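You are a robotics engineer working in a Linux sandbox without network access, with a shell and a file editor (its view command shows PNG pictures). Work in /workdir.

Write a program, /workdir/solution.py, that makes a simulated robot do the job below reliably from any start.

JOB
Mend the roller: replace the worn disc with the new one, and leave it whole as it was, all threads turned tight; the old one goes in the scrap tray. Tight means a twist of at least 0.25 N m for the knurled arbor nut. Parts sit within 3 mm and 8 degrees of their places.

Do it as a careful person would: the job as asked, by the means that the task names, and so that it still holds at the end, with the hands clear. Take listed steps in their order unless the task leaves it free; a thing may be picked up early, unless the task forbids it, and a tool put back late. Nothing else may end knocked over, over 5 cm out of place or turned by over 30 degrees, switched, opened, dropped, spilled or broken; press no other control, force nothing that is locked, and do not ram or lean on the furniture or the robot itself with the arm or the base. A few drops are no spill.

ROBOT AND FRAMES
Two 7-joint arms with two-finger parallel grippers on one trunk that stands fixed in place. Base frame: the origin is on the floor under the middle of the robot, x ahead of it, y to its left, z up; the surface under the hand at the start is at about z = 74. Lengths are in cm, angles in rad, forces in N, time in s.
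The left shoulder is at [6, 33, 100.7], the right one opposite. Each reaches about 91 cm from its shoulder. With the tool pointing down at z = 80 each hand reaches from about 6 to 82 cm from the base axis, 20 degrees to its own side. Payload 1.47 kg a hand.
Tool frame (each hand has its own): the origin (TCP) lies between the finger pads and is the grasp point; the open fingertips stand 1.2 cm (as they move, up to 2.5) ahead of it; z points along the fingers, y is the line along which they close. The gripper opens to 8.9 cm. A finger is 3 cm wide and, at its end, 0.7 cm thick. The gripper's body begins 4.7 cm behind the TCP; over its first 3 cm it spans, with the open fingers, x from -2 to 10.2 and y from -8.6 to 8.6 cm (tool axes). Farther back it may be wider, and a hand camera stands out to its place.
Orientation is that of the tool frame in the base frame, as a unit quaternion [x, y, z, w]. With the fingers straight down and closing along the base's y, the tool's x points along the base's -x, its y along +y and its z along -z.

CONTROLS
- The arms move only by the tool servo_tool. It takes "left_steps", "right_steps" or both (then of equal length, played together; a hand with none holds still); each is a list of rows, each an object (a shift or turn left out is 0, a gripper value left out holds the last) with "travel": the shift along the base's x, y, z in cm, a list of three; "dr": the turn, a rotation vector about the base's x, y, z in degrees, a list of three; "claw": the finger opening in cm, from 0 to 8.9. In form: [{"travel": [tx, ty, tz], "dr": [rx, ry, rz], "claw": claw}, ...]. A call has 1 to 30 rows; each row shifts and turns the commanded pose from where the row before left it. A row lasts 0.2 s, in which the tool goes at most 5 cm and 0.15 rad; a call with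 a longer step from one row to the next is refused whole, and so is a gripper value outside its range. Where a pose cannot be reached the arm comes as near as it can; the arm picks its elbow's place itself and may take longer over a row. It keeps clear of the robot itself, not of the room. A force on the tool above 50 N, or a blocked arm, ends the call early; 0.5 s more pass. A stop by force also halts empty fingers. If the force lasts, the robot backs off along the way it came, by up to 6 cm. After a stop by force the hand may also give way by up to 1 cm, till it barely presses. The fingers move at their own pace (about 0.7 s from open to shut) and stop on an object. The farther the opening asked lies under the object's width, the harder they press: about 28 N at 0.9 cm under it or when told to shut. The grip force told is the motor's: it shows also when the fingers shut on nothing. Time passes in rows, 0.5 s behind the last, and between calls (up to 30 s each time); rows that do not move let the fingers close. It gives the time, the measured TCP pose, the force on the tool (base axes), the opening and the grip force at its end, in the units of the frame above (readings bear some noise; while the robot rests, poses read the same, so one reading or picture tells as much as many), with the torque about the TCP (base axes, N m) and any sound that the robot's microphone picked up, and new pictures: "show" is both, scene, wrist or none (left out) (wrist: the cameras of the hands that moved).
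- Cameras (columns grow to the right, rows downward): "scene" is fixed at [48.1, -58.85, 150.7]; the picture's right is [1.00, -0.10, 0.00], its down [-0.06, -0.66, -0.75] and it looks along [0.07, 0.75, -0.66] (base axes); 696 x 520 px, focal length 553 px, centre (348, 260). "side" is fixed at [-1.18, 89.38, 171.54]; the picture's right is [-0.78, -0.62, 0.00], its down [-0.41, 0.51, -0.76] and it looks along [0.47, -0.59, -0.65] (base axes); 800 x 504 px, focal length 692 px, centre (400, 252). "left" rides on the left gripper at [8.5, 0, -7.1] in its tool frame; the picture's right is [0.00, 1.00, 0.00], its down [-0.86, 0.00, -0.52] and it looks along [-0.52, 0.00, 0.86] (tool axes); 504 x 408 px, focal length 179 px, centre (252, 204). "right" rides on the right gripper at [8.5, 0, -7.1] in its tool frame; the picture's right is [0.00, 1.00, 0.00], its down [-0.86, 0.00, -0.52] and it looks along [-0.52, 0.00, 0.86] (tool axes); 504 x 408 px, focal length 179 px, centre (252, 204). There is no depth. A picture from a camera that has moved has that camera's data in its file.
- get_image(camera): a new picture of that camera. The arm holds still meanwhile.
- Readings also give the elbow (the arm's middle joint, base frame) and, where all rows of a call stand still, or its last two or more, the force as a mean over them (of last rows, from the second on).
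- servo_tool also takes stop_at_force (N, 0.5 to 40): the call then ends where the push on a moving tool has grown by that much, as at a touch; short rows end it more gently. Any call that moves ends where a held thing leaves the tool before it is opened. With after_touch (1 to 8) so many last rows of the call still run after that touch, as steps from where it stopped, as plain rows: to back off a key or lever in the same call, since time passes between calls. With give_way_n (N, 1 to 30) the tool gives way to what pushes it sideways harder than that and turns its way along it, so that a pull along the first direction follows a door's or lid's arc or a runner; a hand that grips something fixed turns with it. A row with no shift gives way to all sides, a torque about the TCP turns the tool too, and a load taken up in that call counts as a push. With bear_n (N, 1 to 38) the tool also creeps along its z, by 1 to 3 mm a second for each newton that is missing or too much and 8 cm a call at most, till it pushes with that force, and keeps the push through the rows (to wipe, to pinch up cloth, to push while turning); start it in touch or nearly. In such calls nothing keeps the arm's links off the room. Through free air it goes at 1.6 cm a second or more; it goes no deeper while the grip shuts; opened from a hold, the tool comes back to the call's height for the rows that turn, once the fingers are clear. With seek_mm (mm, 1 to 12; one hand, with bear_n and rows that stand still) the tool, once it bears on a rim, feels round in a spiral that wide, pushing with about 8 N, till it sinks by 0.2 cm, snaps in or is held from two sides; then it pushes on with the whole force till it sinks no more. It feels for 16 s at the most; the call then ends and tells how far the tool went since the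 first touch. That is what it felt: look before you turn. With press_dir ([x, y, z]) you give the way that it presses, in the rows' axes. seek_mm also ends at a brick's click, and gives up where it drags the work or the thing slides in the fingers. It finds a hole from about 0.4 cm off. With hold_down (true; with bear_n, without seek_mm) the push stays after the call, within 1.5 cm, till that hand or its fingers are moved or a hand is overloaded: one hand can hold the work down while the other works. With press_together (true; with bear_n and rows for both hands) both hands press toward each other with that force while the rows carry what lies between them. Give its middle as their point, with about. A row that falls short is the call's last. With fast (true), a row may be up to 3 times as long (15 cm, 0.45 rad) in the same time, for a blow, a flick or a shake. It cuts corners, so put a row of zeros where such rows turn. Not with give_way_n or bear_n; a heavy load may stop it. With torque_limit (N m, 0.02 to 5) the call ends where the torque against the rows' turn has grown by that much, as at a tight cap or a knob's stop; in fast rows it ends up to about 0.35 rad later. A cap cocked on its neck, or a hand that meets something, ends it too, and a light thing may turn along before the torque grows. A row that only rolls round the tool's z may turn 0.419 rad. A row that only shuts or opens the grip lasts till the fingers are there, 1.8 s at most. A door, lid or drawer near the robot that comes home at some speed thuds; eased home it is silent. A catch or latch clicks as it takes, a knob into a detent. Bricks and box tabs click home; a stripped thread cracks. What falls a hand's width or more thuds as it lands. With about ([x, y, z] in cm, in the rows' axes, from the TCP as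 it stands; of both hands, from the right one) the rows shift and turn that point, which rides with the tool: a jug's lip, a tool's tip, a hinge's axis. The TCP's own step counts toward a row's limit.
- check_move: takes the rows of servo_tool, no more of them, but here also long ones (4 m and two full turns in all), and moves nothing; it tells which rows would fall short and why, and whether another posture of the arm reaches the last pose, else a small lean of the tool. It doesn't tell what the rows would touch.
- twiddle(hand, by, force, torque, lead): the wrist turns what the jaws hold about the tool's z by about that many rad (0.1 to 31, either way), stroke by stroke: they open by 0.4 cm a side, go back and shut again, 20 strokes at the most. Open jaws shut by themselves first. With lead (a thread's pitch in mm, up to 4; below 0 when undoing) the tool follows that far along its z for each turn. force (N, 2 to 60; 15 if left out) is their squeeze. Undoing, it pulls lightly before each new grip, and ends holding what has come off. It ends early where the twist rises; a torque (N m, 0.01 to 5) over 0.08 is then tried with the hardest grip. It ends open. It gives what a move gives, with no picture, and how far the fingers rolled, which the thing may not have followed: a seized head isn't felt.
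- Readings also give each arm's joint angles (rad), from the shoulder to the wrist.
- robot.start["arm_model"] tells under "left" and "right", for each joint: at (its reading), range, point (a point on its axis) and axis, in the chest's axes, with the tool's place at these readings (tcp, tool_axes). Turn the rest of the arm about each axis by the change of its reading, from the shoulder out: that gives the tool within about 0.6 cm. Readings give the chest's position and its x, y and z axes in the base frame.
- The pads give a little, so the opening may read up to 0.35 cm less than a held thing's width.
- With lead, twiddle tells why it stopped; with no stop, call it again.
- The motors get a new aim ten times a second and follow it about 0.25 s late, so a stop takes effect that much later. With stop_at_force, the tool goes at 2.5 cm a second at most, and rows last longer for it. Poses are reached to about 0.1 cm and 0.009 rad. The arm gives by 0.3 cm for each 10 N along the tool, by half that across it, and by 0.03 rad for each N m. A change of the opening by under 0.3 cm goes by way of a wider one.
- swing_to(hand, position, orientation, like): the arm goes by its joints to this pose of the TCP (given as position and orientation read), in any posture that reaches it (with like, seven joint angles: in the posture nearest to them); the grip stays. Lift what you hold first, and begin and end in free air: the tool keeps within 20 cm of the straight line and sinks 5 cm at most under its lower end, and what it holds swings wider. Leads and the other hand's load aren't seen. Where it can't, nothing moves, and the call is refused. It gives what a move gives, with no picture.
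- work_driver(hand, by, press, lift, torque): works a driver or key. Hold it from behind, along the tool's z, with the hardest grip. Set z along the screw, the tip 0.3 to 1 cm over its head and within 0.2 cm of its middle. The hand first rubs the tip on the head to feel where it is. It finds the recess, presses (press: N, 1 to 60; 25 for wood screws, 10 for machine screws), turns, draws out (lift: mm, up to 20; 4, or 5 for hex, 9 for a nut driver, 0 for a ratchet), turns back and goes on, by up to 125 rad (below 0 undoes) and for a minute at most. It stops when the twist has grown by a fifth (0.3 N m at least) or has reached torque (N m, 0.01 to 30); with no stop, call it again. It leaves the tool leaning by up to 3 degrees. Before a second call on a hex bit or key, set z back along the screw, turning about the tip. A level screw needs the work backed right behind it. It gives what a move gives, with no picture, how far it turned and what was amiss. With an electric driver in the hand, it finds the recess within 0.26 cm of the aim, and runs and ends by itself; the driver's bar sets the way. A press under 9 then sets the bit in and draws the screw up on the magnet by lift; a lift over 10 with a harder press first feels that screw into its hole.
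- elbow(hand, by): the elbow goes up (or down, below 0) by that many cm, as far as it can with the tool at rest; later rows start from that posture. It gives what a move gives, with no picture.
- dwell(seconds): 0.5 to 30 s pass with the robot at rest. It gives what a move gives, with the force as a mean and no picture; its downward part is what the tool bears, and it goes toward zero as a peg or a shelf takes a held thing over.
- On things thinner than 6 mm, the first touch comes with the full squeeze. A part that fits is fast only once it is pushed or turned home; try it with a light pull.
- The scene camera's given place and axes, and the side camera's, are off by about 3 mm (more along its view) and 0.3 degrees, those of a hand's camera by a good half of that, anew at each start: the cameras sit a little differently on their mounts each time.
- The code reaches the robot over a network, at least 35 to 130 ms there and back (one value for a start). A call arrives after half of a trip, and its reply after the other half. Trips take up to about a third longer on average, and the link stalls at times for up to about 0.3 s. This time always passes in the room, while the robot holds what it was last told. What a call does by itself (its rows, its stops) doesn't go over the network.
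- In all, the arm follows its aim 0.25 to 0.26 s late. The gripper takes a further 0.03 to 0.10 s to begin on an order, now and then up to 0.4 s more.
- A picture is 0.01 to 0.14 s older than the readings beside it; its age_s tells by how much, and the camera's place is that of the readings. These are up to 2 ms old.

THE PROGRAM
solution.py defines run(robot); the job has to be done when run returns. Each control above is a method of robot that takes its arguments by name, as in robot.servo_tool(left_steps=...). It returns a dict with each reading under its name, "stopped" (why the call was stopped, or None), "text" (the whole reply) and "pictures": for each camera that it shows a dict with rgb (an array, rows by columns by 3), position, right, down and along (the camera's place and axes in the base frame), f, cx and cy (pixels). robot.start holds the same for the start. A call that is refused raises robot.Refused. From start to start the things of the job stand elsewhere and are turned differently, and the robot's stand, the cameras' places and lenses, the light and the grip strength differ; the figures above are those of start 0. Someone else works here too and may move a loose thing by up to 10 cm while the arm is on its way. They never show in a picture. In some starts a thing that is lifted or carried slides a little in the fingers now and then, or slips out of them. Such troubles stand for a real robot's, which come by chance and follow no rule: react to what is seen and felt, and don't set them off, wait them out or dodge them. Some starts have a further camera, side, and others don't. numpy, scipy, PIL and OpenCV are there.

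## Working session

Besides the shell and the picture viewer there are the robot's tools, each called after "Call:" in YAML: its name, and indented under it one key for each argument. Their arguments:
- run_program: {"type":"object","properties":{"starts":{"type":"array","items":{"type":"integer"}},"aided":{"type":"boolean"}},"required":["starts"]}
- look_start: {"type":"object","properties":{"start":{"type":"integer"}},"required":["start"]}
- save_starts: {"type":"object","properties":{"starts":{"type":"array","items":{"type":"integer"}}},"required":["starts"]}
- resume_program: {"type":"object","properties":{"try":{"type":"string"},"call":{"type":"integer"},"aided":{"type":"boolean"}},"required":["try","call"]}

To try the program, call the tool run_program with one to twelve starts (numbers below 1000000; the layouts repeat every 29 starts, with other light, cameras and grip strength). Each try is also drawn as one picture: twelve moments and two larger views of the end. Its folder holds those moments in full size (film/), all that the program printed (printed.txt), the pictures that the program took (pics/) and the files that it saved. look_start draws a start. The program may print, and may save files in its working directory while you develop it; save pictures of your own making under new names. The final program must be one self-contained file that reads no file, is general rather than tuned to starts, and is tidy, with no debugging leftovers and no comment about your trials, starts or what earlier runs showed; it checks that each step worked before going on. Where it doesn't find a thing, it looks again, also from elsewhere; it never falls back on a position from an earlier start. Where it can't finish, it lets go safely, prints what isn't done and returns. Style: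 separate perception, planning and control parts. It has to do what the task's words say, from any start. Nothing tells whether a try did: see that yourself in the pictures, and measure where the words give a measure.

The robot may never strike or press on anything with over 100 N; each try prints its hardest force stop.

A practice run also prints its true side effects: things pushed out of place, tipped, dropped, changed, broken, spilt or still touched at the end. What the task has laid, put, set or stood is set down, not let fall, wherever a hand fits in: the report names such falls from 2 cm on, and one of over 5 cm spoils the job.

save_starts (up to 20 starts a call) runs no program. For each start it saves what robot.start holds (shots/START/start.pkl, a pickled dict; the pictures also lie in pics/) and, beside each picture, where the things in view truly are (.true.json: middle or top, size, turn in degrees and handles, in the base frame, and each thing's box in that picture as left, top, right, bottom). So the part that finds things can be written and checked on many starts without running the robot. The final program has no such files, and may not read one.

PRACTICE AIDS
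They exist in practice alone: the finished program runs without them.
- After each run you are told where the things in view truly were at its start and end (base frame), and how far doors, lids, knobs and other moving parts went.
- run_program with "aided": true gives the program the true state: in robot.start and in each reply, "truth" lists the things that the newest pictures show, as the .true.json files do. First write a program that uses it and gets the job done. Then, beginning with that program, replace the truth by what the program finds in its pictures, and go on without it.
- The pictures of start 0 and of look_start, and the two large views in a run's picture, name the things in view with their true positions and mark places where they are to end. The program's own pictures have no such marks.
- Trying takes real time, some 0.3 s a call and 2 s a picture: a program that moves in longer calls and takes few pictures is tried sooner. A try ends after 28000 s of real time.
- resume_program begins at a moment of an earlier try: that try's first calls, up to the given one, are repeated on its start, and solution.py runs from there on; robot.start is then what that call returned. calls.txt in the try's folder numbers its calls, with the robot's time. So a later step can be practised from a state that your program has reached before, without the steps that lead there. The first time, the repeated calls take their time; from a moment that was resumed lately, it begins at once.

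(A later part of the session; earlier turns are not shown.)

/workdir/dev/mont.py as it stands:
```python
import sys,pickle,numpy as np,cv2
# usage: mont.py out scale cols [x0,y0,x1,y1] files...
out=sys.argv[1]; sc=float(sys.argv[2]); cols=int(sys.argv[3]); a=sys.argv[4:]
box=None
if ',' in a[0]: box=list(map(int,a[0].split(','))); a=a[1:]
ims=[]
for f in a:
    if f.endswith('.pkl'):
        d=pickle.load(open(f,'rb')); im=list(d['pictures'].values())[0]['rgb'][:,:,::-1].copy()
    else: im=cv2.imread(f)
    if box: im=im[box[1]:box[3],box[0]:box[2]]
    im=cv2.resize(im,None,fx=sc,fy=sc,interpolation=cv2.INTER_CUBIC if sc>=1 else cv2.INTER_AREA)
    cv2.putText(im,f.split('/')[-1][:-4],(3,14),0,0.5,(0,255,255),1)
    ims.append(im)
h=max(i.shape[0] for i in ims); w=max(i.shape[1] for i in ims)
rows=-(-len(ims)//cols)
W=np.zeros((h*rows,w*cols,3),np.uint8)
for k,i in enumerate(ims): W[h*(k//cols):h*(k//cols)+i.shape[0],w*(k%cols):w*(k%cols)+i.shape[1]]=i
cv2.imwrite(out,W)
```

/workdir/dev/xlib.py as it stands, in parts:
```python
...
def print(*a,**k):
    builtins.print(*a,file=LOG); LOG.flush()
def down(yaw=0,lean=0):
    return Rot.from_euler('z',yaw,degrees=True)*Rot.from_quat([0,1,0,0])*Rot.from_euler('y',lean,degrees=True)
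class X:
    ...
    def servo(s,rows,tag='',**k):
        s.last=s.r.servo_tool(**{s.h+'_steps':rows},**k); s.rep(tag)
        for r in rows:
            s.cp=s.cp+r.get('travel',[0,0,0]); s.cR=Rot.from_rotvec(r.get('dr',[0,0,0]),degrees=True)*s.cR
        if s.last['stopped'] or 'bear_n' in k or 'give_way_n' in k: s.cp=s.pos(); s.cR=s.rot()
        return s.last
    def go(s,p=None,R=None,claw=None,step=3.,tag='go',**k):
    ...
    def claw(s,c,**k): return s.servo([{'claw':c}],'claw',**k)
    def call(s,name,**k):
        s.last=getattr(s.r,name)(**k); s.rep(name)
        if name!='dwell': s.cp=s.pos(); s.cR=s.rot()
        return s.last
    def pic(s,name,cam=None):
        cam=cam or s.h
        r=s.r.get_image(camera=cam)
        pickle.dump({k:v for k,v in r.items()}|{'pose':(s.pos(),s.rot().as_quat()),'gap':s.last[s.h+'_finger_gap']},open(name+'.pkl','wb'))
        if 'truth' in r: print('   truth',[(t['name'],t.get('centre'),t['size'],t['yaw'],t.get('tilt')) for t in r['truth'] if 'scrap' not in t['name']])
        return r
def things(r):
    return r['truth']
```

View /tmp/z.png

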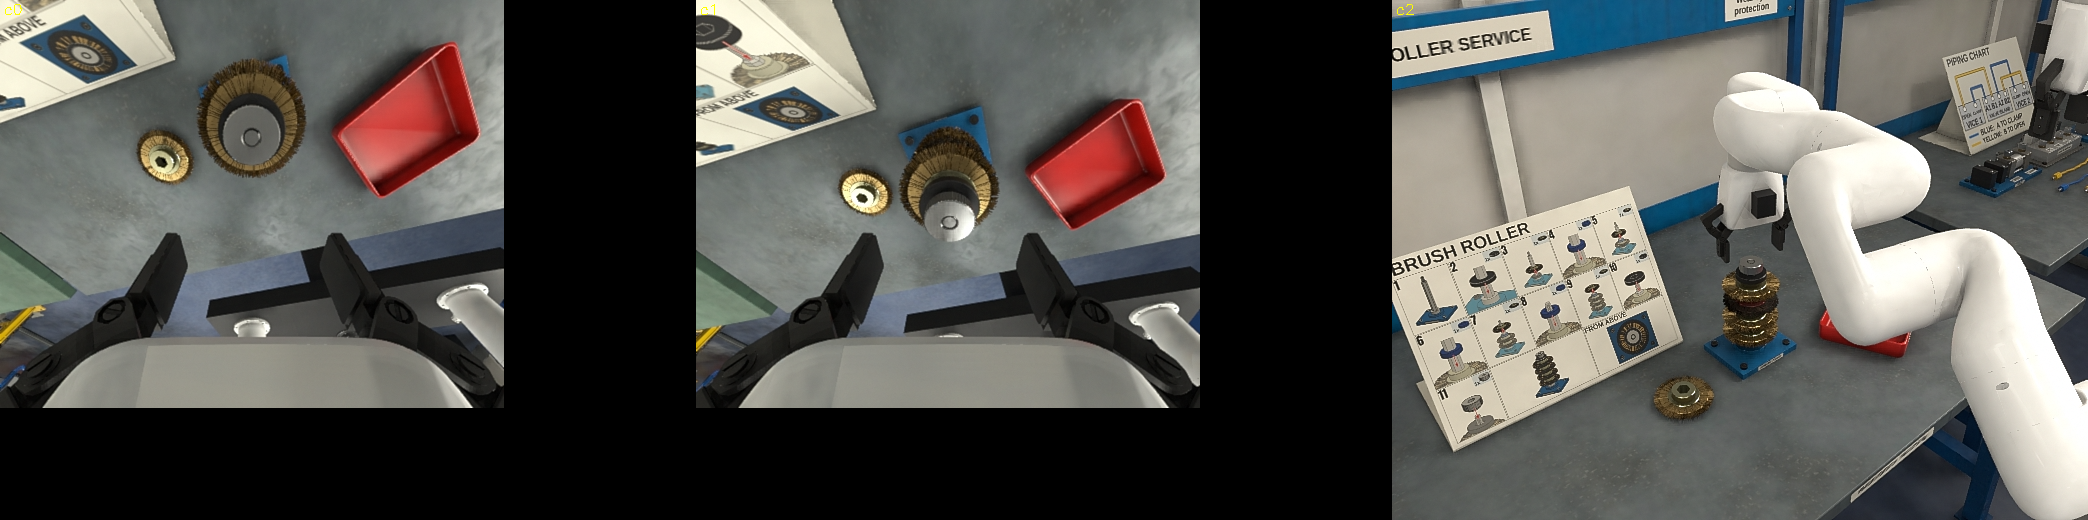

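```bash
cd /workdir; python3 - <<'E'
s=open('dev/xlib.py').read()
s=s.replace("""        if 'truth' in r: print('   truth',[(t['name'],t.get('centre'),t['size'],t['yaw'],t.get('tilt')) for t in r['truth'] if 'scrap' not in t['name']])\n""","""        s.truth=r.get('truth',[])\n""")
s=s.replace("if s.last['stopped'] or","if s.last['stopped'] or 'out of reach' in s.last['text'] or")
s=s.replace("def things","""    def tr(s,name,near=None):
        o=[t for t in s.truth if t['name']==name]
        if near is not None: o.sort(key=lambda t:np.linalg.norm(np.array(t['centre'])-near))
        if o: print('   truth',name,o[0]['centre'],o[0]['yaw'],o[0]['tilt']); return o[0]
def ext(g): return np.interp(g,[0,2,3,4,5,6,7,8.9],[2.44,2.56,2.51,2.43,2.33,2.15,1.9,1.25])
def things""")
open('dev/xlib.py','w').write(s)
E
cat > solution.py <<'E'
import sys; sys.path.insert(0,'/workdir/dev')
from xlib import *
from xlib import print
def run(robot):
    x=X(robot,'left')
    A=np.array([61.5,13,0]); Y=160
    x.go([50,20,108],down(90)); x.go(A+[0,0,105],down(Y),claw=5.2)
    x.go(A+[0,0,97]); x.go(A+[0,0,93.8],step=1)
    r=x.call('twiddle',hand='left',by=-3,force=30,torque=1.0,lead=-1.75); x.pic('n0'); x.tr('knurled arbor nut')
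    x.go(A+[0,0,x.cp[2]],down(Y)); 
    for k in range(9):
        x.go(R=down(Y-140)); x.claw(3.4); z0=x.cp[2]
        x.servo([{'dr':[0,0,20],'travel':[0,0,0.175*20/360]}]*14,'undo'); x.pic('n%d'%(k+1)); x.tr('knurled arbor nut')
        r=x.servo([{'travel':[0,0,0.05]}]*8,'pull',stop_at_force=4)
        if not r['stopped']: break
        x.claw(5.2)
        x.servo([{'dr':[0,0,-20]}]*14,'back'); x.go(A+[0,0,z0+0.175*280/360],down(Y-140))
    x.go(A+[0,0,99],step=0.5,stop_at_force=8); x.go(R=down(Y)); x.pic('nut_lift');t=x.tr('knurled arbor nut')
    def put(xy,z,name,yaw=Y):
        x.go([*xy,x.cp[2]],down(yaw)); x.go([*xy,z+1.0]); x.go([*xy,z-0.5],step=0.1,stop_at_force=3,tag='touch')
        x.claw(x.last['left_finger_gap']+1.2); x.go([*xy,z+4],step=1.5); x.pic(name+'_table'); x.go([*xy,99])
    def take(top,d,depth,name):
        x.go(A+[0,0,99],down(Y),claw=d+1.0); x.pic(name+'_above')
        z=top-depth+ext(d)
        x.go(A+[0,0,z+1]); x.go(A+[0,0,z],step=0.2,stop_at_force=5); x.claw(0); x.pic(name+'_grip')
        x.go(A+[0,0,99],step=0.5,stop_at_force=15); x.pic(name+'_lift')
        return z
    put([45,8],75+99-t['centre'][2],'nut')
    z=take(91,5.4,0.8,'flange'); put([45,17],z-90+74,'flange')
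    z=take(90,4.0,0.75,'disc'); put([38,27],z-87.8+74,'disc')
    z=take(87.8,4.0,0.8,'spacer'); put([52,24],z-86.8+74,'spacer')
    z=take(86.8,4.0,0.75,'worn'); put([57.7,-12],z-84.6+74.4,'worn',140)
    x.go(A+[0,0,99],down(Y)); x.pic('bare0')
    x.go(A+[-5,2,99],down(Y)); x.pic('bare1')
    x.go([45,20,100],down(Y)); x.pic('over'); x.pic('over_scene','scene')
    x.go([50.7,36.3,90],down(Y+87-60),claw=5.2); x.go([50.7,36.3,76.2-0.75+2.43]); x.claw(0); x.pic('new_grip')
    x.go([50.7,36.3,98]); x.go(A+[0,0,98],down(Y)); x.pic('new_above'); x.tr('disc',A+[0,0,95])
E
```

```text
(no output)
```

Call:
run_program:
  starts: [0]
  aided: true

```text
start 0: the program ran to its end; ended at 249 s after 152 calls; force stops 0; side effects: none; picture: runs/008_start0/film.png
truly, at the start (base frame, cm): disc middle [61.5, 13.0, 79.3], turned -90.0 degrees; disc middle [61.5, 13.0, 82.5], turned -90.0 degrees; disc middle [50.7, 36.3, 75.1], turned 177.0 degrees; disc middle [61.5, 13.0, 88.9], turned -90.0 degrees; roller flange middle [61.5, 13.0, 90.5], turned -90.0 degrees; knurled arbor nut middle [61.5, 13.0, 92.0], turned -90.0 degrees; worn disc middle [61.5, 13.0, 85.7], turned -90.0 degrees; scrap top [57.7, -12.0, 74.4], turned -86.0 degrees; scrap tray middle [57.7, -12.0, 75.7], turned -86.0 degrees
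truly, at the end (base frame, cm): disc middle [61.5, 13.0, 79.3], turned -90.0 degrees; disc middle [61.5, 13.0, 82.5], turned -90.0 degrees; spacer middle [61.5, 13.0, 84.1], turned -90.0 degrees; disc middle [48.4, 37.7, 75.1], turned 176.0 degrees; spacer middle [52.1, 23.9, 74.5], turned -90.0 degrees; disc middle [38.0, 27.0, 75.1], turned -89.0 degrees; roller flange middle [45.1, 17.0, 74.5], turned -90.0 degrees; knurled arbor nut middle [45.0, 8.1, 75.0], turned 16.0 degrees; worn disc middle [57.7, -12.0, 75.5], turned -110.0 degrees; scrap top [57.7, -12.0, 74.4], turned -86.0 degrees; scrap tray middle [57.7, -12.0, 75.7], turned -86.0 degrees; leaflet middle [90.8, 28.3, 87.3], turned -82.0 degrees
```

```bash
cd /workdir; grep -vE "^(go|claw|back)" runs/008_start0/log.txt | cut -c1-200; tail -1 runs/008_start0/calls.txt
```

```text
twiddle t 19.2 p [61.52, 13.0, 93.95] e [ -0.69   0.46 -27.91] F [-0.9, -0.7, 1.0] T [-0.02, -0.01, 0.01] gap 5.77 gf 0.0 stop 
      fingers rolled: -3.002 | strokes: 2
   truth knurled arbor nut [61.5, 13.0, 92.1] 80.0 0
undo t 33.0 p [61.5, 13.01, 94.09] e [  0.    -0.36 -59.9 ] F [-0.4, -0.2, 0.3] T [0.13, -0.15, -0.05] gap 3.94 gf 15.8 stop 
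   truth knurled arbor nut [61.5, 13.0, 92.2] 1.0 0
pull t 34.6 p [61.5, 13.01, 94.09] e [  0.    -0.36 -60.1 ] F [-1.4, -0.1, 0.4] T [-0.16, 0.16, -0.06] gap 3.94 gf 15.5 stop stopped in row 4 (left hand): the force on the tool changed by as much as w
undo t 45.1 p [61.48, 13.02, 94.26] e [  0.12   0.   -60.  ] F [-0.6, 0.2, -0.2] T [-0.04, 0.01, -0.03] gap 3.99 gf 16.6 stop 
   truth knurled arbor nut [61.5, 13.0, 92.3] -79.0 0
pull t 47.2 p [61.48, 13.02, 94.26] e [  0.12   0.   -60.1 ] F [-0.3, -0.2, -1.5] T [0.05, 0.0, 0.03] gap 3.99 gf 16.5 stop stopped in row 7 (left hand): the force on the tool changed by as much as wa
undo t 57.7 p [61.48, 13.01, 94.37] e [  0.   0. -60.] F [0.8, -0.3, 0.3] T [0.01, 0.0, -0.05] gap 3.92 gf 15.4 stop 
   truth knurled arbor nut [61.5, 13.0, 92.5] -159.0 0
pull t 59.5 p [61.48, 13.01, 94.37] e [  0.    0.  -59.9] F [0.4, -0.6, 0.2] T [0.0, 0.03, 0.04] gap 3.92 gf 15.6 stop stopped in row 5 (left hand): the force on the tool changed by as much as was ask
undo t 70.0 p [61.53, 12.95, 94.52] e [  0.12   0.12 -60.16] F [-0.3, 0.3, -0.8] T [0.03, 0.01, 0.0] gap 3.81 gf 10.7 stop 
   truth knurled arbor nut [61.5, 13.0, 92.6] 120.0 0
pull t 72.0 p [61.53, 12.95, 94.52] e [  0.12   0.12 -60.16] F [-0.8, -0.5, -1.0] T [0.04, -0.01, 0.03] gap 3.81 gf 10.6 stop stopped in row 6 (left hand): the force on the tool changed by as much as 
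undo t 82.5 p [61.53, 12.97, 94.68] e [ -0.24   0.   -60.1 ] F [0.5, -2.9, -0.1] T [-0.03, -0.06, 0.03] gap 3.91 gf 14.6 stop 
   truth knurled arbor nut [61.5, 13.0, 92.7] 40.0 0
pull t 84.4 p [61.54, 12.97, 94.68] e [ -0.24   0.12 -60.26] F [-0.3, -1.1, -1.3] T [-0.02, -0.01, 0.02] gap 3.91 gf 14.5 stop stopped in row 6 (left hand): the force on the tool changed by as much as
undo t 94.9 p [61.51, 12.97, 94.75] e [  0.     0.   -59.59] F [0.2, -3.1, 0.2] T [-0.18, 0.1, -0.01] gap 4.01 gf 16.5 stop 
   truth knurled arbor nut [61.5, 13.0, 92.9] -40.0 0
pull t 96.6 p [61.51, 12.97, 94.75] e [  0.     0.12 -59.49] F [-0.8, -1.9, -0.1] T [-0.04, 0.04, 0.04] gap 4.01 gf 16.5 stop stopped in row 4 (left hand): the force on the tool changed by as much as 
undo t 107.1 p [61.49, 13.0, 94.89] e [  0.12  -0.48 -60.  ] F [-0.3, -2.3, 0.8] T [-0.02, -0.05, -0.04] gap 3.97 gf 15.8 stop 
   truth knurled arbor nut [61.5, 13.0, 93.0] -121.0 0
pull t 109.5 p [61.49, 13.0, 94.89] e [  0.12  -0.48 -59.75] F [0.6, -0.7, 0.6] T [-0.02, -0.06, 0.04] gap 3.97 gf 15.4 stop stopped in row 8 (left hand): the force on the tool changed by as much as w
undo t 121.0 p [61.5, 13.05, 95.0] e [  0.12   0.36 -60.26] F [-0.2, -0.2, -0.2] T [-0.02, 0.0, -0.01] gap 3.8 gf 12.3 stop 
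   truth knurled arbor nut [61.5, 13.0, 93.1] 156.0 0
pull t 123.3 p [61.5, 13.08, 95.37] e [  0.12   0.36 -60.26] F [-0.6, -0.1, -0.8] T [0.0, 0.03, 0.04] gap 3.8 gf 12.3 stop 
   truth knurled arbor nut [61.5, 13.1, 97.1] 16.0 0
touch t 137.4 p [44.98, 8.09, 76.89] e [ -0.32  -0.16 159.61] F [0.9, 0.5, -0.1] T [-0.02, 0.03, -0.03] gap 3.8 gf 12.7 stop stopped in row 14 (left hand): the force on the tool changed by as much as 
touch t 159.2 p [45.08, 16.97, 76.51] e [ -0.16  -0.16 159.96] F [-0.4, -0.4, -0.3] T [0.01, 0.02, 0.03] gap 5.35 gf 27.1 stop stopped in row 13 (left hand): the force on the tool changed by as much a
touch t 181.4 p [37.95, 27.02, 78.11] e [  0.16  -0.   159.96] F [-0.5, 0.6, -0.8] T [-0.04, -0.06, -0.04] gap 3.96 gf 27.5 stop stopped in row 11 (left hand): the force on the tool changed by as much
touch t 205.6 p [52.01, 23.95, 76.56] e [ -0.    -0.   159.96] F [-0.2, -0.2, -0.2] T [0.0, -0.02, 0.02] gap 3.97 gf 27.7 stop stopped in row 16 (left hand): the force on the tool changed by as much a
touch t 229.2 p [57.71, -11.98, 78.35] e [ -0.3    0.15 140.12] F [-1.1, -0.7, -0.9] T [0.02, 0.02, -0.04] gap 3.97 gf 27.9 stop stopped in row 11 (left hand): the force on the tool changed by as much
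   truth disc [61.5, 13.0, 82.5] -90.0 0
152 249.0 s get_image
```

```bash
cd /workdir; tail -9 runs/008_start0/log.txt | cut -c1-200; python3 dev/mont.py /tmp/z.png 1.2 3 runs/008_start0/{bare0,bare1,over,over_scene,new_grip,flange_table}.pkl; tail -14 runs/008_start0/calls.txt
```

```text
go t 236.5 p [61.54, 13.13, 99.05] e [  0.32  -0.16 159.85] F [0.1, -0.3, -0.7] T [-0.05, 0.02, 0.0] gap 5.12 gf 0.1 stop 
go t 237.6 p [56.5, 14.99, 98.98] e [  0.16  -0.32 159.85] F [-0.3, 0.7, 0.2] T [0.0, 0.0, -0.01] gap 5.12 gf 0.0 stop 
go t 239.4 p [44.97, 20.0, 99.92] e [  0.16  -0.16 159.85] F [0.4, -0.6, -0.4] T [-0.03, -0.02, 0.01] gap 5.12 gf 0.1 stop 
go t 241.7 p [50.61, 36.28, 90.09] e [-5.2000e-01 -1.7000e-01 -1.7312e+02] F [-0.1, -0.9, 0.6] T [-0.02, 0.02, 0.01] gap 5.12 gf 0.1 stop 
go t 243.3 p [50.78, 36.52, 78.36] e [  -0.52    0.52 -173.  ] F [-3.3, 1.1, 8.5] T [0.29, 0.18, 0.08] gap 5.24 gf 2.4 stop 
claw t 244.7 p [50.87, 36.22, 78.63] e [-1.70e-01  0.00e+00 -1.73e+02] F [-4.1, -3.0, 15.3] T [-0.06, 0.27, 0.05] gap 0.0 gf 22.0 stop 
go t 245.9 p [50.66, 36.39, 80.19] e [ 1.70e-01  0.00e+00 -1.73e+02] F [0.3, -0.5, -0.2] T [-0.04, 0.0, -0.01] gap 0.0 gf 22.3 stop stopped in row 3 (left hand): the held thing left the tool; the comm
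go t 248.9 p [61.36, 12.92, 97.99] e [  0.16  -0.49 159.96] F [-0.3, 0.3, 0.8] T [-0.01, -0.01, 0.02] gap 0.0 gf 22.5 stop 
   truth disc [61.5, 13.0, 82.5] -90.0 0
139 236.5 s servo_tool
140 236.6 s get_image
141 237.6 s servo_tool
142 237.8 s get_image
143 239.4 s servo_tool
144 239.5 s get_image
145 239.6 s get_image
146 241.7 s servo_tool
147 243.3 s servo_tool
148 244.7 s servo_tool
149 244.8 s get_image
150 245.9 s servo_tool
151 248.9 s servo_tool
152 249.0 s get_image
```

View /tmp/z.png

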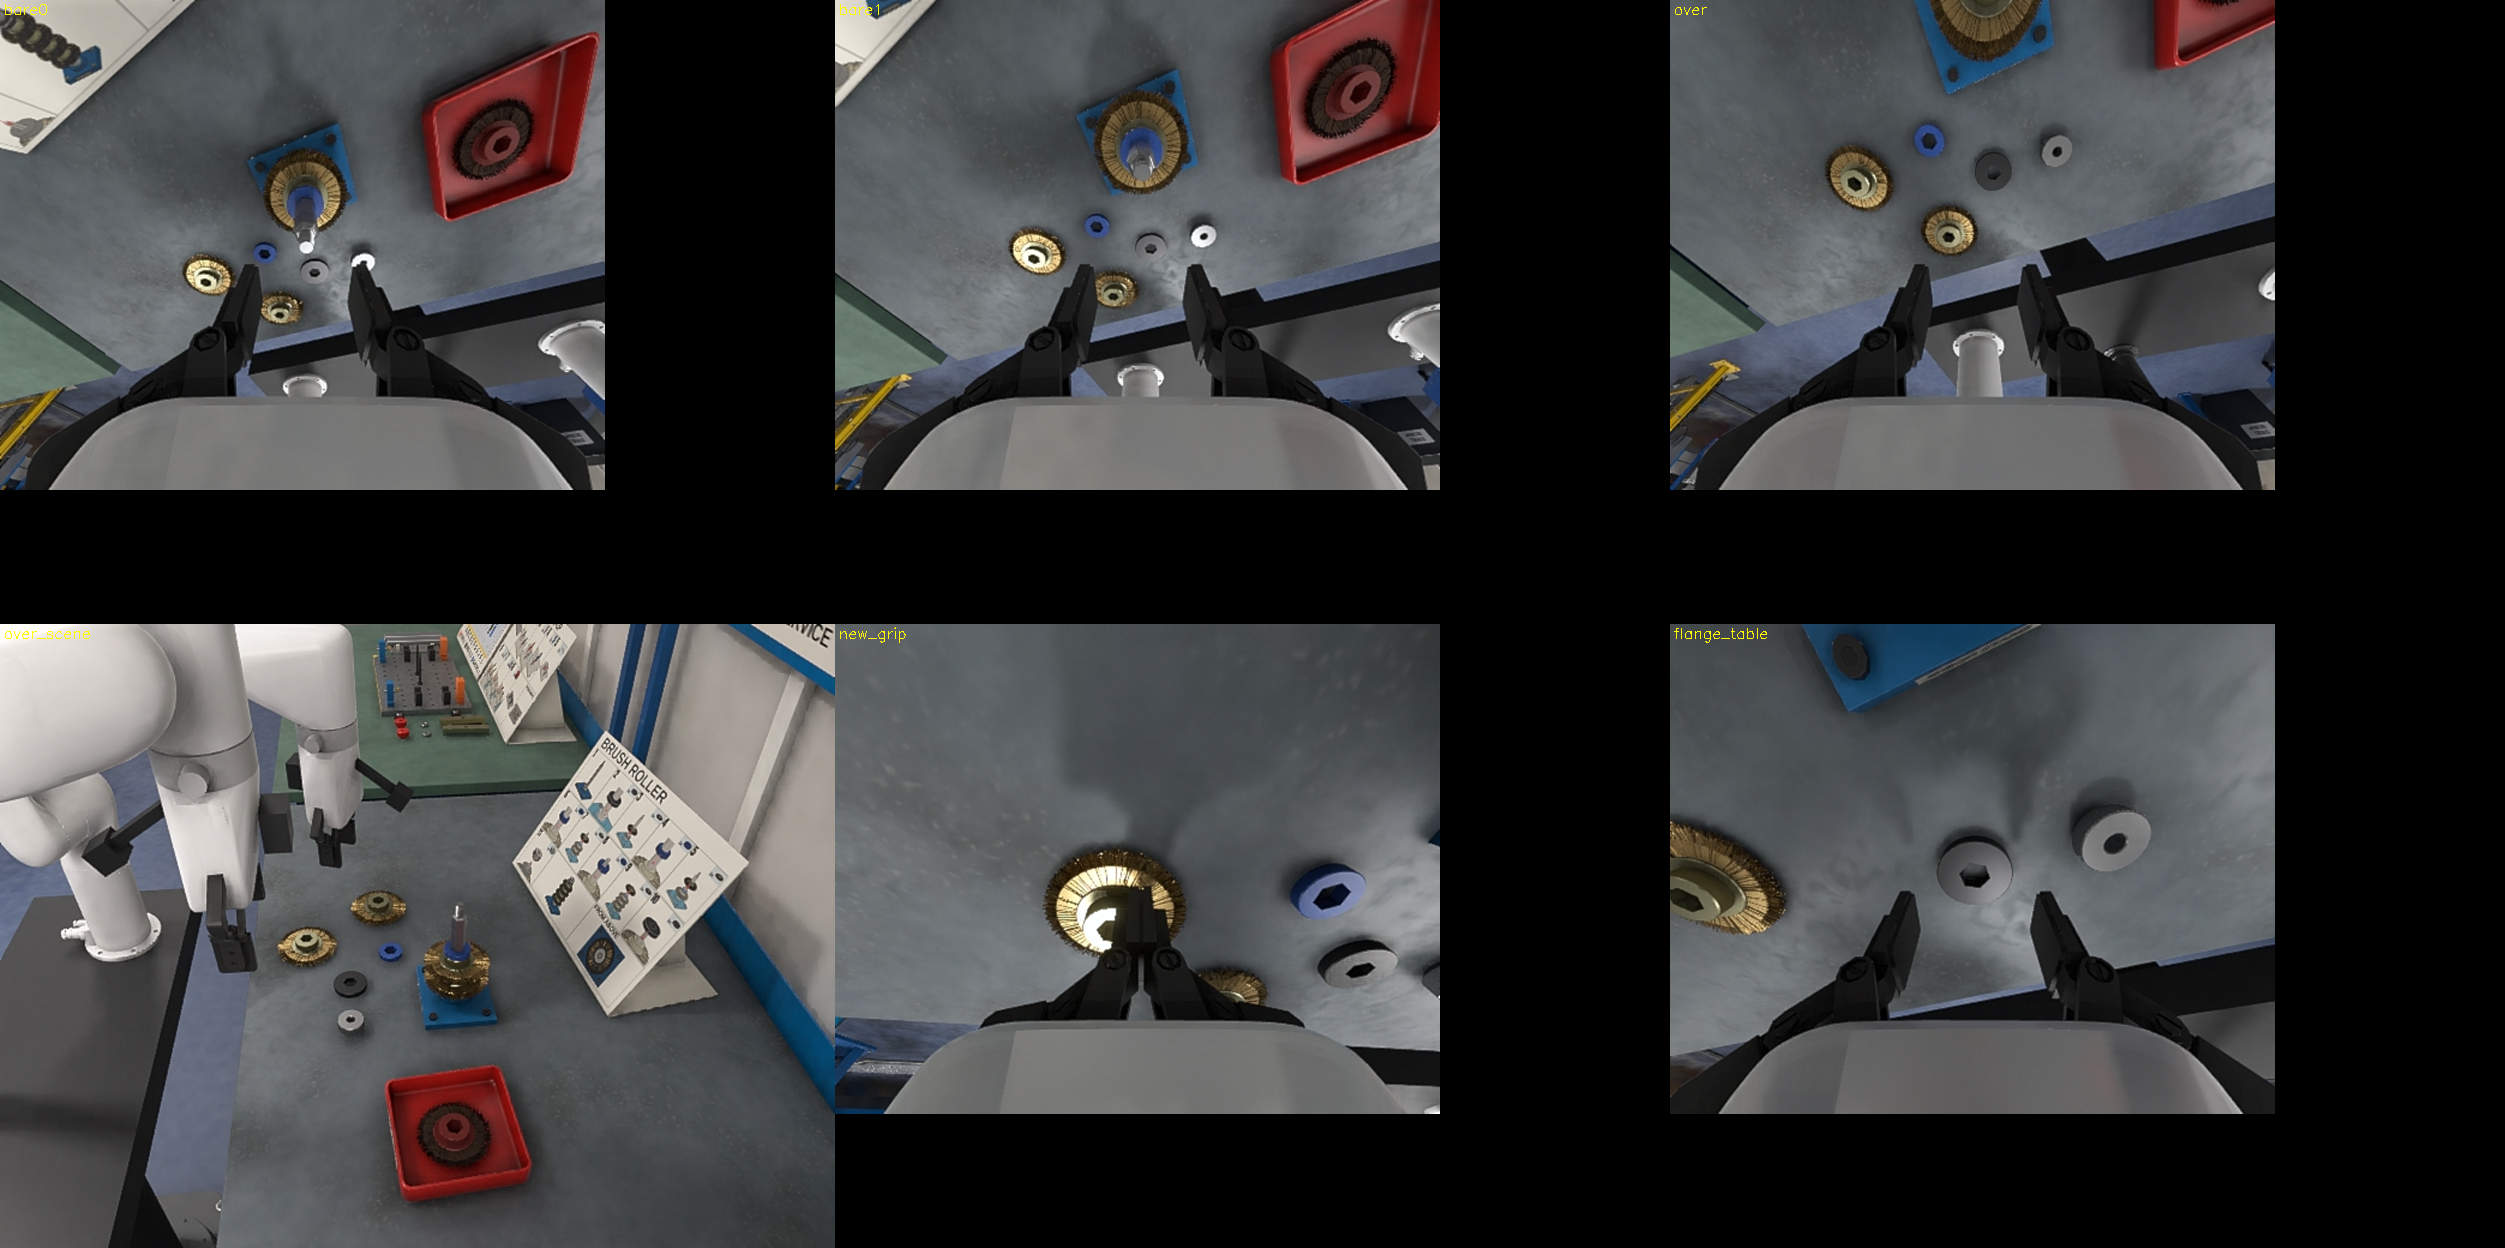

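```bash
cd /workdir; R=runs/008_start0; python3 dev/rect.py 6 $R/over.pkl:50.7,36.3,76.2 $R/new_grip.pkl:50.7,36.3,76.2 $R/bare1.pkl:61.5,13,91
cat > solution.py <<'E'
import sys; sys.path.insert(0,'/workdir/dev')
from xlib import *
from xlib import print
def run(robot):
    x=X(robot,'left')
    A=np.array([61.5,13,0]); Y=160
    def pick(name,xy,top,d,depth):
        x.go([*xy,x.cp[2]]); x.go([*xy,83],claw=d+1.2); x.pic(name+'_look'); t=x.tr(name,[*xy,75])
        xy=t['centre'][:2]; dy=(t['yaw']+90+30)%60-30
        x.go([*xy,80],down(Y+dy)); x.pic(name+'_look2'); t=x.tr(name,[*xy,75]);  xy=t['centre'][:2]
        x.go([*xy,top-depth+ext(d)],step=0.3,stop_at_force=4); x.claw(0); x.pic(name+'_grip'); x.tr(name,[*xy,75])
        x.go([*xy,98]); x.go(A+[0,0,98],down(Y)); x.pic(name+'_above'); x.tr(name,A+[0,0,95])
    pick('disc',(50.7,36.3),76.2,4,0.75)
    off=2.2-0.75+2.43
    for dx,dy,da in [(0,0,0),(0.1,0,0),(0,0.1,0),(0.2,0,0),(0,0.2,0),(0,0,3),(0,0,6),(0,0,10),(0,0,0)]:
        x.go(A+[dx,dy,91.8+off],down(Y+da),step=0.5)
        x.go(A+[dx,dy,89.3+off],step=0.1,stop_at_force=8,tag='ins %s %s %s'%(dx,dy,da)); x.pic('i'); x.tr('disc',A+[0,0,95])
        x.go(A+[dx,dy,91.8+off],step=0.5)
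    x.go(A+[0,0,84.3+off],step=0.25,stop_at_force=10,tag='seat'); x.pic('seat'); x.tr('disc',A+[0,0,85.7])
    x.claw(5); x.go(A+[0,0,98])
    for name,xy,top,d,depth,seat in [('spacer',(52,24),75,4,0.8,86.8),('disc',(38,27),76.2,4,0.75,87.8),('roller flange',(45,17),75,5.4,0.8,90)]:
        pick(name,xy,top,d,depth); off=top-74-depth+ext(d)
        x.go(A+[0,0,seat-0.3+off],step=0.2,stop_at_force=10,tag='seat'); x.pic(name+'seat'); x.tr(name,A+[0,0,seat+1])
        x.claw(d+1); x.go(A+[0,0,98])
    pick('knurled arbor nut',(45,8),76,4,1.6); off=2.83
    x.go(A+[0,0,91.5+off],step=0.1,stop_at_force=4,tag='nutseat'); x.pic('nutseat'); x.tr('knurled arbor nut')
E
```

```text
(no output)
```

Call:
resume_program:
  try: "008_start0"
  call: 145
  aided: true

```text
start 0: the program ran to its end; ended at 394 s after 112 calls; force stops 0; side effects: br nut is still touched; picture: runs/009_start0/film.png
truly, at the start (base frame, cm): disc middle [61.5, 13.0, 79.3], turned -90.0 degrees; disc middle [61.5, 13.0, 82.5], turned -90.0 degrees; disc middle [50.7, 36.3, 75.1], turned 177.0 degrees; disc middle [61.5, 13.0, 88.9], turned -90.0 degrees; roller flange middle [61.5, 13.0, 90.5], turned -90.0 degrees; knurled arbor nut middle [61.5, 13.0, 92.0], turned -90.0 degrees; worn disc middle [61.5, 13.0, 85.7], turned -90.0 degrees; scrap top [57.7, -12.0, 74.4], turned -86.0 degrees; scrap tray middle [57.7, -12.0, 75.7], turned -86.0 degrees
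truly, at the end (base frame, cm): disc middle [61.5, 13.0, 79.3], turned -90.0 degrees; disc middle [61.5, 13.0, 82.5], turned -90.0 degrees; disc middle [45.7, 38.8, 75.1], turned 170.0 degrees; disc middle [61.5, 13.0, 86.7], turned -89.0 degrees; roller flange middle [61.5, 13.0, 88.3], turned -88.0 degrees; knurled arbor nut middle [61.5, 13.0, 93.0], turned 30.0 degrees; worn disc middle [57.7, -12.0, 75.5], turned -110.0 degrees; scrap top [57.7, -12.0, 74.4], turned -86.0 degrees; scrap tray middle [57.7, -12.0, 75.7], turned -86.0 degrees; leaflet middle [90.8, 28.3, 87.3], turned -82.0 degrees
```

```bash
cd /workdir; grep -vE "^(go|back)" runs/009_start0/log.txt | cut -c1-180; tail -1 runs/009_start0/calls.txt
```

```text
   truth disc [50.7, 36.3, 75.1] 177.0 0
   truth disc [45.7, 39.7, 75.1] 170.0 0
claw t 250.9 p [46.7, 38.97, 78.62] e [ 5.2000e-01  1.7000e-01 -1.7312e+02] F [-1.2, 0.9, 7.3] T [0.01, 0.03, 0.04] gap 0.01 gf 22.2 stop 
   truth disc [45.7, 38.8, 75.1] 170.0 0
   truth disc [61.5, 13.0, 82.5] -90.0 0
ins 0 0 0 t 259.0 p [61.41, 12.95, 95.33] e [ -0.    -0.32 159.96] F [-0.3, -0.7, 0.7] T [-0.02, 0.0, 0.0] gap 0.01 gf 22.4 stop stopped in row 8 (left hand): the force on the tool
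   truth disc [61.5, 13.0, 82.5] -90.0 0
ins 0.1 0 0 t 263.7 p [61.54, 12.95, 95.32] e [ -0.49   0.32 159.96] F [-1.0, 0.6, 2.0] T [0.05, 0.01, 0.02] gap 0.01 gf 22.6 stop stopped in row 11 (left hand): the force on the t
   truth disc [61.5, 13.0, 82.5] -90.0 0
ins 0 0.1 0 t 268.1 p [61.5, 13.18, 95.33] e [ 9.8000e-01 -1.6000e-01  1.6007e+02] F [-0.3, 0.1, 0.4] T [-0.02, 0.0, -0.01] gap 0.01 gf 23.4 stop stopped in row 10 (left hand): the
   truth disc [61.5, 13.0, 82.5] -90.0 0
ins 0.2 0 0 t 272.5 p [61.75, 12.96, 95.34] e [ -0.49  -0.33 160.08] F [-0.2, -0.1, 1.2] T [0.03, 0.01, 0.0] gap 0.01 gf 22.6 stop stopped in row 10 (left hand): the force on the t
   truth disc [61.5, 13.0, 82.5] -90.0 0
ins 0 0.2 0 t 277.0 p [61.46, 13.16, 95.35] e [ -0.     0.49 159.96] F [-0.1, 0.5, 0.9] T [0.02, 0.03, 0.01] gap 0.01 gf 22.5 stop stopped in row 10 (left hand): the force on the t
   truth disc [61.5, 13.0, 82.5] -90.0 0
ins 0 0 3 t 281.2 p [61.51, 13.03, 95.33] e [ 3.3000e-01 -1.6000e-01  1.6275e+02] F [0.1, 0.6, -0.3] T [0.0, 0.0, 0.0] gap 0.01 gf 22.7 stop stopped in row 9 (left hand): the force
   truth disc [61.5, 13.0, 82.5] -90.0 0
ins 0 0 6 t 285.6 p [61.5, 13.03, 95.32] e [  0.33  -0.17 165.99] F [-0.1, -0.2, 0.7] T [-0.03, 0.01, 0.0] gap 0.01 gf 22.5 stop stopped in row 10 (left hand): the force on the too
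   truth disc [61.5, 13.0, 82.5] -90.0 0
ins 0 0 10 t 289.9 p [61.5, 13.01, 95.33] e [-1.7000e-01 -3.4000e-01  1.7024e+02] F [0.5, 0.1, 0.8] T [-0.01, -0.01, 0.0] gap 0.01 gf 22.4 stop stopped in row 10 (left hand): the f
   truth disc [61.5, 13.0, 82.5] -90.0 0
ins 0 0 0 t 294.4 p [61.5, 12.97, 95.33] e [-1.6000e-01  3.3000e-01  1.6008e+02] F [0.2, -0.2, 1.0] T [0.02, 0.01, 0.0] gap 0.01 gf 22.8 stop stopped in row 10 (left hand): the for
   truth disc [61.5, 13.0, 82.5] -90.0 0
seat t 297.1 p [61.51, 12.98, 95.33] e [-1.6000e-01  3.3000e-01  1.6008e+02] F [-0.5, 0.0, 0.8] T [0.0, 0.0, -0.01] gap 0.01 gf 22.7 stop stopped in row 5 (left hand): the force on
   truth disc [61.5, 13.0, 82.5] -90.0 0
claw t 298.4 p [61.48, 13.06, 95.28] e [ -0.16   0.49 159.96] F [1.0, 0.0, 0.2] T [-0.02, 0.03, -0.02] gap 5.04 gf 0.1 stop 
   truth spacer [52.1, 23.9, 74.5] -90.0 0
   truth spacer [52.1, 23.9, 74.5] -90.0 0
claw t 308.7 p [52.07, 23.92, 76.62] e [ -0.33  -0.   160.08] F [-0.6, 0.4, 0.4] T [0.0, 0.04, 0.02] gap 3.98 gf 27.9 stop 
   truth spacer [52.1, 23.9, 74.5] -90.0 0
   truth spacer [61.5, 13.0, 95.8] -90.0 0
seat t 319.4 p [61.47, 12.97, 91.93] e [ -0.33  -0.   160.08] F [-0.3, 0.6, 0.1] T [-0.01, 0.01, -0.01] gap 3.98 gf 27.3 stop 
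seat t 323.0 p [61.5, 13.01, 88.99] e [-1.6000e-01 -0.0000e+00  1.6008e+02] F [0.4, 0.6, -0.9] T [0.02, 0.01, -0.02] gap 3.98 gf 27.5 stop 
   truth spacer [61.5, 13.0, 86.9] -90.0 0
claw t 324.2 p [61.5, 13.01, 88.99] e [ -0.33  -0.   160.08] F [-0.7, -0.4, -0.4] T [0.0, 0.01, 0.03] gap 4.97 gf 0.0 stop 
   truth disc [37.9, 27.0, 75.1] -89.0 0
   truth disc [37.9, 27.0, 75.1] -89.0 0
claw t 334.3 p [37.9, 27.01, 77.8] e [ -0.    -0.   160.89] F [0.4, -0.2, 0.3] T [0.11, 0.01, -0.02] gap 3.98 gf 28.1 stop 
   truth disc [38.0, 27.0, 75.1] -89.0 0
   truth disc [61.6, 13.0, 95.1] -90.0 0
seat t 345.8 p [61.48, 13.03, 92.13] e [ 1.6000e-01 -0.0000e+00  1.6008e+02] F [0.4, -0.3, -2.6] T [-0.01, 0.0, 0.03] gap 3.98 gf 27.9 stop 
seat t 347.2 p [61.49, 12.99, 91.43] e [ -0.    -0.   160.08] F [0.0, -0.3, -2.1] T [-0.02, 0.02, 0.04] gap 3.98 gf 28.1 stop 
   truth disc [61.5, 13.0, 88.7] -90.0 0
claw t 348.4 p [61.5, 12.99, 91.47] e [ -0.    -0.   160.08] F [0.5, 0.1, -0.7] T [0.0, -0.03, 0.02] gap 4.97 gf 0.1 stop 
   truth roller flange [45.0, 17.0, 74.5] -90.0 0
   truth roller flange [45.0, 17.0, 74.5] -90.0 0
claw t 358.8 p [44.99, 17.05, 76.46] e [-1.6000e-01 -0.0000e+00  1.6008e+02] F [1.1, -0.1, -0.4] T [0.03, 0.02, -0.01] gap 5.38 gf 27.8 stop 
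   truth roller flange [45.0, 17.0, 74.5] -90.0 0
   truth roller flange [61.5, 13.0, 95.9] -90.0 0
seat t 369.7 p [61.41, 13.02, 92.21] e [-0.0000e+00  1.6000e-01  1.6008e+02] F [0.4, -0.2, -2.0] T [0.02, -0.01, -0.03] gap 5.38 gf 27.6 stop 
   truth roller flange [61.5, 13.0, 90.2] -90.0 0
claw t 370.9 p [61.42, 13.02, 92.26] e [-1.6000e-01  1.6000e-01  1.6008e+02] F [-0.4, -0.4, 0.8] T [-0.01, 0.0, 0.01] gap 6.41 gf 0.1 stop 
   truth knurled arbor nut [45.0, 8.1, 75.0] 8.0 0
   truth knurled arbor nut [45.0, 8.1, 75.0] 8.0 0
claw t 381.3 p [45.05, 8.15, 76.94] e [  0.3   -0.   138.16] F [-0.5, -0.4, -1.0] T [-0.03, 0.01, 0.01] gap 4.02 gf 28.2 stop 
   truth knurled arbor nut [45.1, 8.1, 75.0] 8.0 0
   truth knurled arbor nut [61.5, 13.0, 96.2] 30.0 1
nutseat t 392.3 p [61.48, 13.02, 95.1] e [ -0.    -0.32 159.85] F [0.3, 0.1, -1.6] T [-0.03, 0.01, -0.03] gap 4.02 gf 28.1 stop 
nutseat t 394.0 p [61.46, 13.02, 94.97] e [ -0.    -0.16 159.85] F [-0.3, -1.1, 0.4] T [-0.07, 0.02, -0.01] gap 4.02 gf 27.4 stop stopped in row 5 (left hand): the force on the too
   truth knurled arbor nut [61.5, 13.0, 93.0] 30.0 0
257 394.1 s get_image
```

View /tmp/z.png

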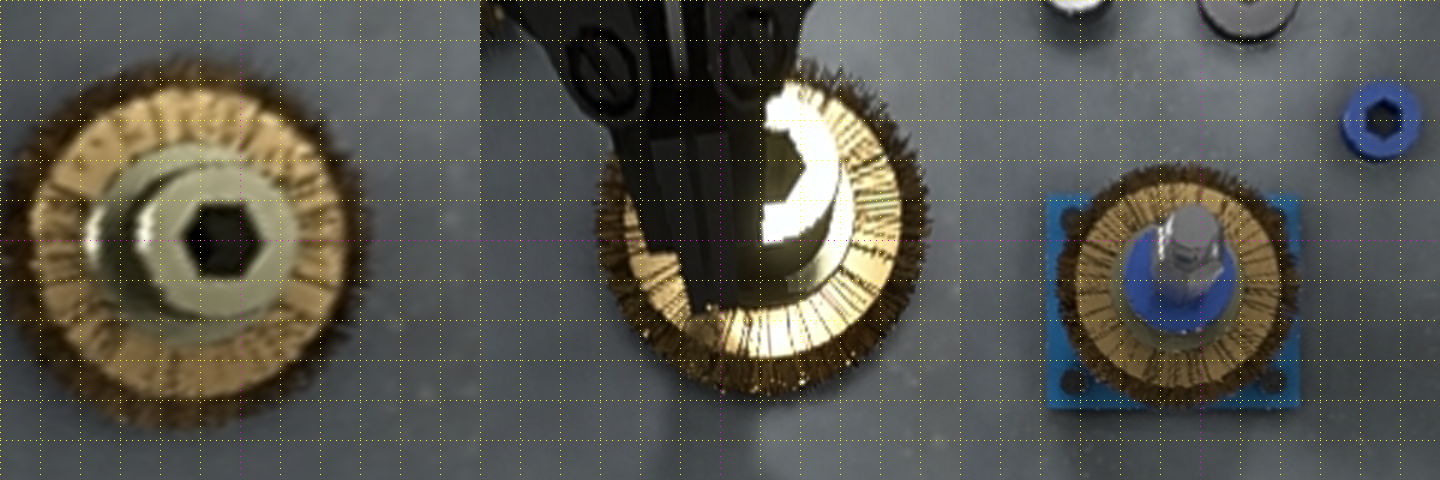

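```bash
cd /workdir; python3 - <<'E'
s=open('solution.py').read()
s=s.replace("xy=t['centre'][:2]\n        x.go([*xy,top","xy=t['centre'][:2]; dy=(t['yaw']+90+30)%60-30; x.go([*xy,80],down(Y+dy))\n        x.go([*xy,top")
s=s.replace("x.pic('i')","x.pic('i%s_%s_%s'%(dx,dy,da))")
s+="""    for k in range(4):
        r=x.call('twiddle',hand='left',by=31,force=20,torque=0.5,lead=1.75); x.pic('tw%d'%k); x.tr('knurled arbor nut')
        if r['stopped']: break
"""
open('solution.py','w').write(s)
E
```

```text
(no output)
```

Call:
resume_program:
  try: "008_start0"
  call: 145
  aided: true

```text
start 0: the program ran to its end; ended at 597 s after 123 calls; force stops 0; side effects: none; picture: runs/010_start0/film.png
truly, at the start (base frame, cm): disc middle [61.5, 13.0, 79.3], turned -90.0 degrees; disc middle [61.5, 13.0, 82.5], turned -90.0 degrees; disc middle [50.7, 36.3, 75.1], turned 177.0 degrees; disc middle [61.5, 13.0, 88.9], turned -90.0 degrees; roller flange middle [61.5, 13.0, 90.5], turned -90.0 degrees; knurled arbor nut middle [61.5, 13.0, 92.0], turned -90.0 degrees; worn disc middle [61.5, 13.0, 85.7], turned -90.0 degrees; scrap top [57.7, -12.0, 74.4], turned -86.0 degrees; scrap tray middle [57.7, -12.0, 75.7], turned -86.0 degrees
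truly, at the end (base frame, cm): disc middle [61.5, 13.0, 79.3], turned -90.0 degrees; disc middle [61.5, 13.0, 82.5], turned -90.0 degrees; spacer middle [61.5, 13.0, 84.1], turned -90.0 degrees; disc middle [61.5, 13.0, 85.7], turned 152.0 degrees; spacer middle [61.5, 13.0, 87.3], turned -90.0 degrees; disc middle [38.0, 27.1, 75.1], turned -86.0 degrees; roller flange middle [61.5, 13.0, 88.3], turned -90.0 degrees; knurled arbor nut middle [61.5, 13.0, 92.0], turned 25.0 degrees; worn disc middle [57.7, -12.0, 75.5], turned -110.0 degrees; scrap top [57.7, -12.0, 74.4], turned -86.0 degrees; scrap tray middle [57.7, -12.0, 75.7], turned -86.0 degrees; leaflet middle [90.8, 28.3, 87.3], turned -82.0 degrees
```

```bash
cd /workdir; grep -vE "^(go|back|claw)" runs/010_start0/log.txt | cut -c1-180 | grep -A1 -E "^(ins|seat|nutseat|twiddle|   +fing)" | grep -v '^--'; tail -1 runs/010_start0/calls.txt
```

```text
ins 0 0 0 t 262.5 p [61.49, 13.0, 93.08] e [  0.32   0.16 159.83] F [-2.8, 2.2, -1.3] T [0.06, 0.09, 0.0] gap 3.97 gf 27.3 stop 
   truth disc [61.5, 13.0, 90.2] 149.0 1
ins 0.1 0 0 t 270.9 p [61.53, 12.99, 93.21] e [  0.32  -0.   159.96] F [-2.6, 0.3, 1.1] T [0.05, 0.09, 0.04] gap 3.97 gf 27.2 stop 
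   truth disc [61.5, 13.0, 90.4] 150.0 4
ins 0 0.1 0 t 279.1 p [61.52, 13.0, 93.15] e [ -0.     0.16 159.83] F [-1.1, -0.4, -0.8] T [0.05, 0.01, 0.03] gap 3.97 gf 27.5 stop 
   truth disc [61.5, 13.0, 90.3] 150.0 4
ins 0.2 0 0 t 287.1 p [61.63, 12.96, 93.67] e [  0.32  -0.   159.96] F [-3.2, 0.6, -0.9] T [0.02, 0.06, 0.03] gap 3.97 gf 28.0 stop stopped in row 24 (left hand): the force on the 
   truth disc [61.6, 13.0, 90.9] 150.0 7
ins 0 0.2 0 t 295.7 p [61.58, 13.01, 93.56] e [ -0.49   0.65 159.85] F [0.9, -2.0, -0.9] T [-0.05, -0.1, 0.01] gap 3.97 gf 27.5 stop stopped in row 25 (left hand): the force on the
   truth disc [61.6, 13.0, 90.8] 150.0 6
ins 0 0 3 t 303.9 p [61.5, 12.99, 93.69] e [-3.3000e-01 -1.6000e-01  1.6262e+02] F [0.5, -2.8, 5.3] T [-0.12, -0.09, -0.08] gap 3.97 gf 27.2 stop 
   truth disc [61.5, 13.0, 90.8] 153.0 3
ins 0 0 6 t 309.9 p [61.48, 13.04, 94.92] e [  0.17   0.33 165.75] F [-0.1, -2.2, -0.8] T [-0.07, -0.01, 0.02] gap 3.97 gf 27.5 stop stopped in row 14 (left hand): the force on the
   truth disc [61.5, 13.0, 91.6] 157.0 1
ins 0 0 10 t 315.2 p [61.46, 13.01, 94.95] e [ -0.    -0.51 170.13] F [-0.1, -2.4, -0.3] T [-0.12, 0.03, -0.03] gap 3.97 gf 27.9 stop stopped in row 13 (left hand): the force on th
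   truth disc [61.5, 13.0, 91.7] 162.0 1
ins 0 0 0 t 323.1 p [61.46, 13.04, 93.25] e [-0.000e+00 -1.600e-01  1.603e+02] F [-0.6, -3.4, -1.6] T [-0.12, 0.03, 0.01] gap 3.97 gf 27.8 stop 
   truth disc [61.5, 13.0, 90.0] 152.0 1
seat t 331.5 p [61.46, 13.06, 88.96] e [-1.6000e-01 -0.0000e+00  1.6019e+02] F [-1.2, -2.1, -0.5] T [-0.06, -0.02, 0.02] gap 3.97 gf 28.0 stop stopped in row 30 (left hand): the fo
   truth disc [61.5, 13.0, 85.7] 152.0 0
seat t 356.2 p [61.56, 13.01, 92.09] e [ 1.6000e-01 -3.3000e-01  1.6019e+02] F [0.1, -1.4, 1.0] T [-0.05, 0.01, 0.01] gap 3.95 gf 27.5 stop 
seat t 359.8 p [61.6, 13.01, 89.39] e [  0.33  -0.33 160.19] F [-2.8, -2.1, 5.3] T [-0.07, 0.09, -0.03] gap 3.95 gf 27.9 stop 
   truth spacer [61.5, 13.0, 87.3] -90.0 0
seat t 385.4 p [61.46, 13.06, 95.35] e [ -0.    -0.   160.08] F [-0.5, 0.8, 1.2] T [0.01, 0.0, 0.01] gap 0.0 gf 19.9 stop stopped in row 19 (left hand): the force on the tool chang
seat t 387.0 p [61.45, 13.06, 95.35] e [ -0.    -0.   160.08] F [0.0, 0.4, 0.4] T [-0.01, 0.0, -0.02] gap 0.0 gf 20.3 stop stopped in row 4 (left hand): the force on the tool chang
   truth disc [61.5, 13.0, 85.7] 152.0 0
seat t 412.3 p [61.54, 12.98, 92.76] e [-0.0000e+00  1.6000e-01  1.6008e+02] F [0.2, 1.7, -0.8] T [0.01, 0.04, 0.03] gap 5.37 gf 27.9 stop stopped in row 30 (left hand): the force 
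   truth roller flange [61.6, 13.0, 90.9] -90.0 3
nutseat t 436.2 p [61.45, 13.01, 95.08] e [  0.32  -0.   159.85] F [-0.1, 0.2, -2.0] T [0.01, 0.02, -0.02] gap 3.97 gf 27.3 stop 
nutseat t 437.4 p [61.48, 13.01, 94.98] e [  0.32  -0.16 159.85] F [1.0, -0.3, -0.1] T [0.05, -0.02, 0.0] gap 3.97 gf 26.6 stop stopped in row 3 (left hand): the force on the tool 
   truth knurled arbor nut [61.5, 13.0, 93.0] 26.0 0
twiddle t 501.7 p [61.5, 13.0, 94.49] e [  0.12   0.   -20.98] F [0.3, 0.1, -0.4] T [0.01, -0.02, 0.01] gap 6.01 gf 0.0 stop 
      fingers rolled: 18.85 | strokes: 7
   truth knurled arbor nut [61.5, 13.0, 92.5] 25.0 0
twiddle t 562.7 p [61.53, 13.01, 94.11] e [ -0.58  -0.23 -21.43] F [-0.1, -0.2, -0.9] T [0.0, -0.04, -0.03] gap 6.01 gf 0.1 stop 
      fingers rolled: 15.708 | strokes: 6
   truth knurled arbor nut [61.5, 13.0, 92.1] -156.0 0
twiddle t 596.6 p [61.49, 13.02, 94.05] e [ -0.43   0.43 132.2 ] F [-0.3, 0.2, -0.1] T [0.0, -0.04, 0.0] gap 5.97 gf 0.2 stop the twist at the wrist rose to the torque asked for
      fingers rolled: 3.316 | strokes: 4 | stopped: the twist at the wrist rose to the torque asked for
   truth knurled arbor nut [61.5, 13.0, 92.0] 25.0 0
268 596.8 s get_image
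```

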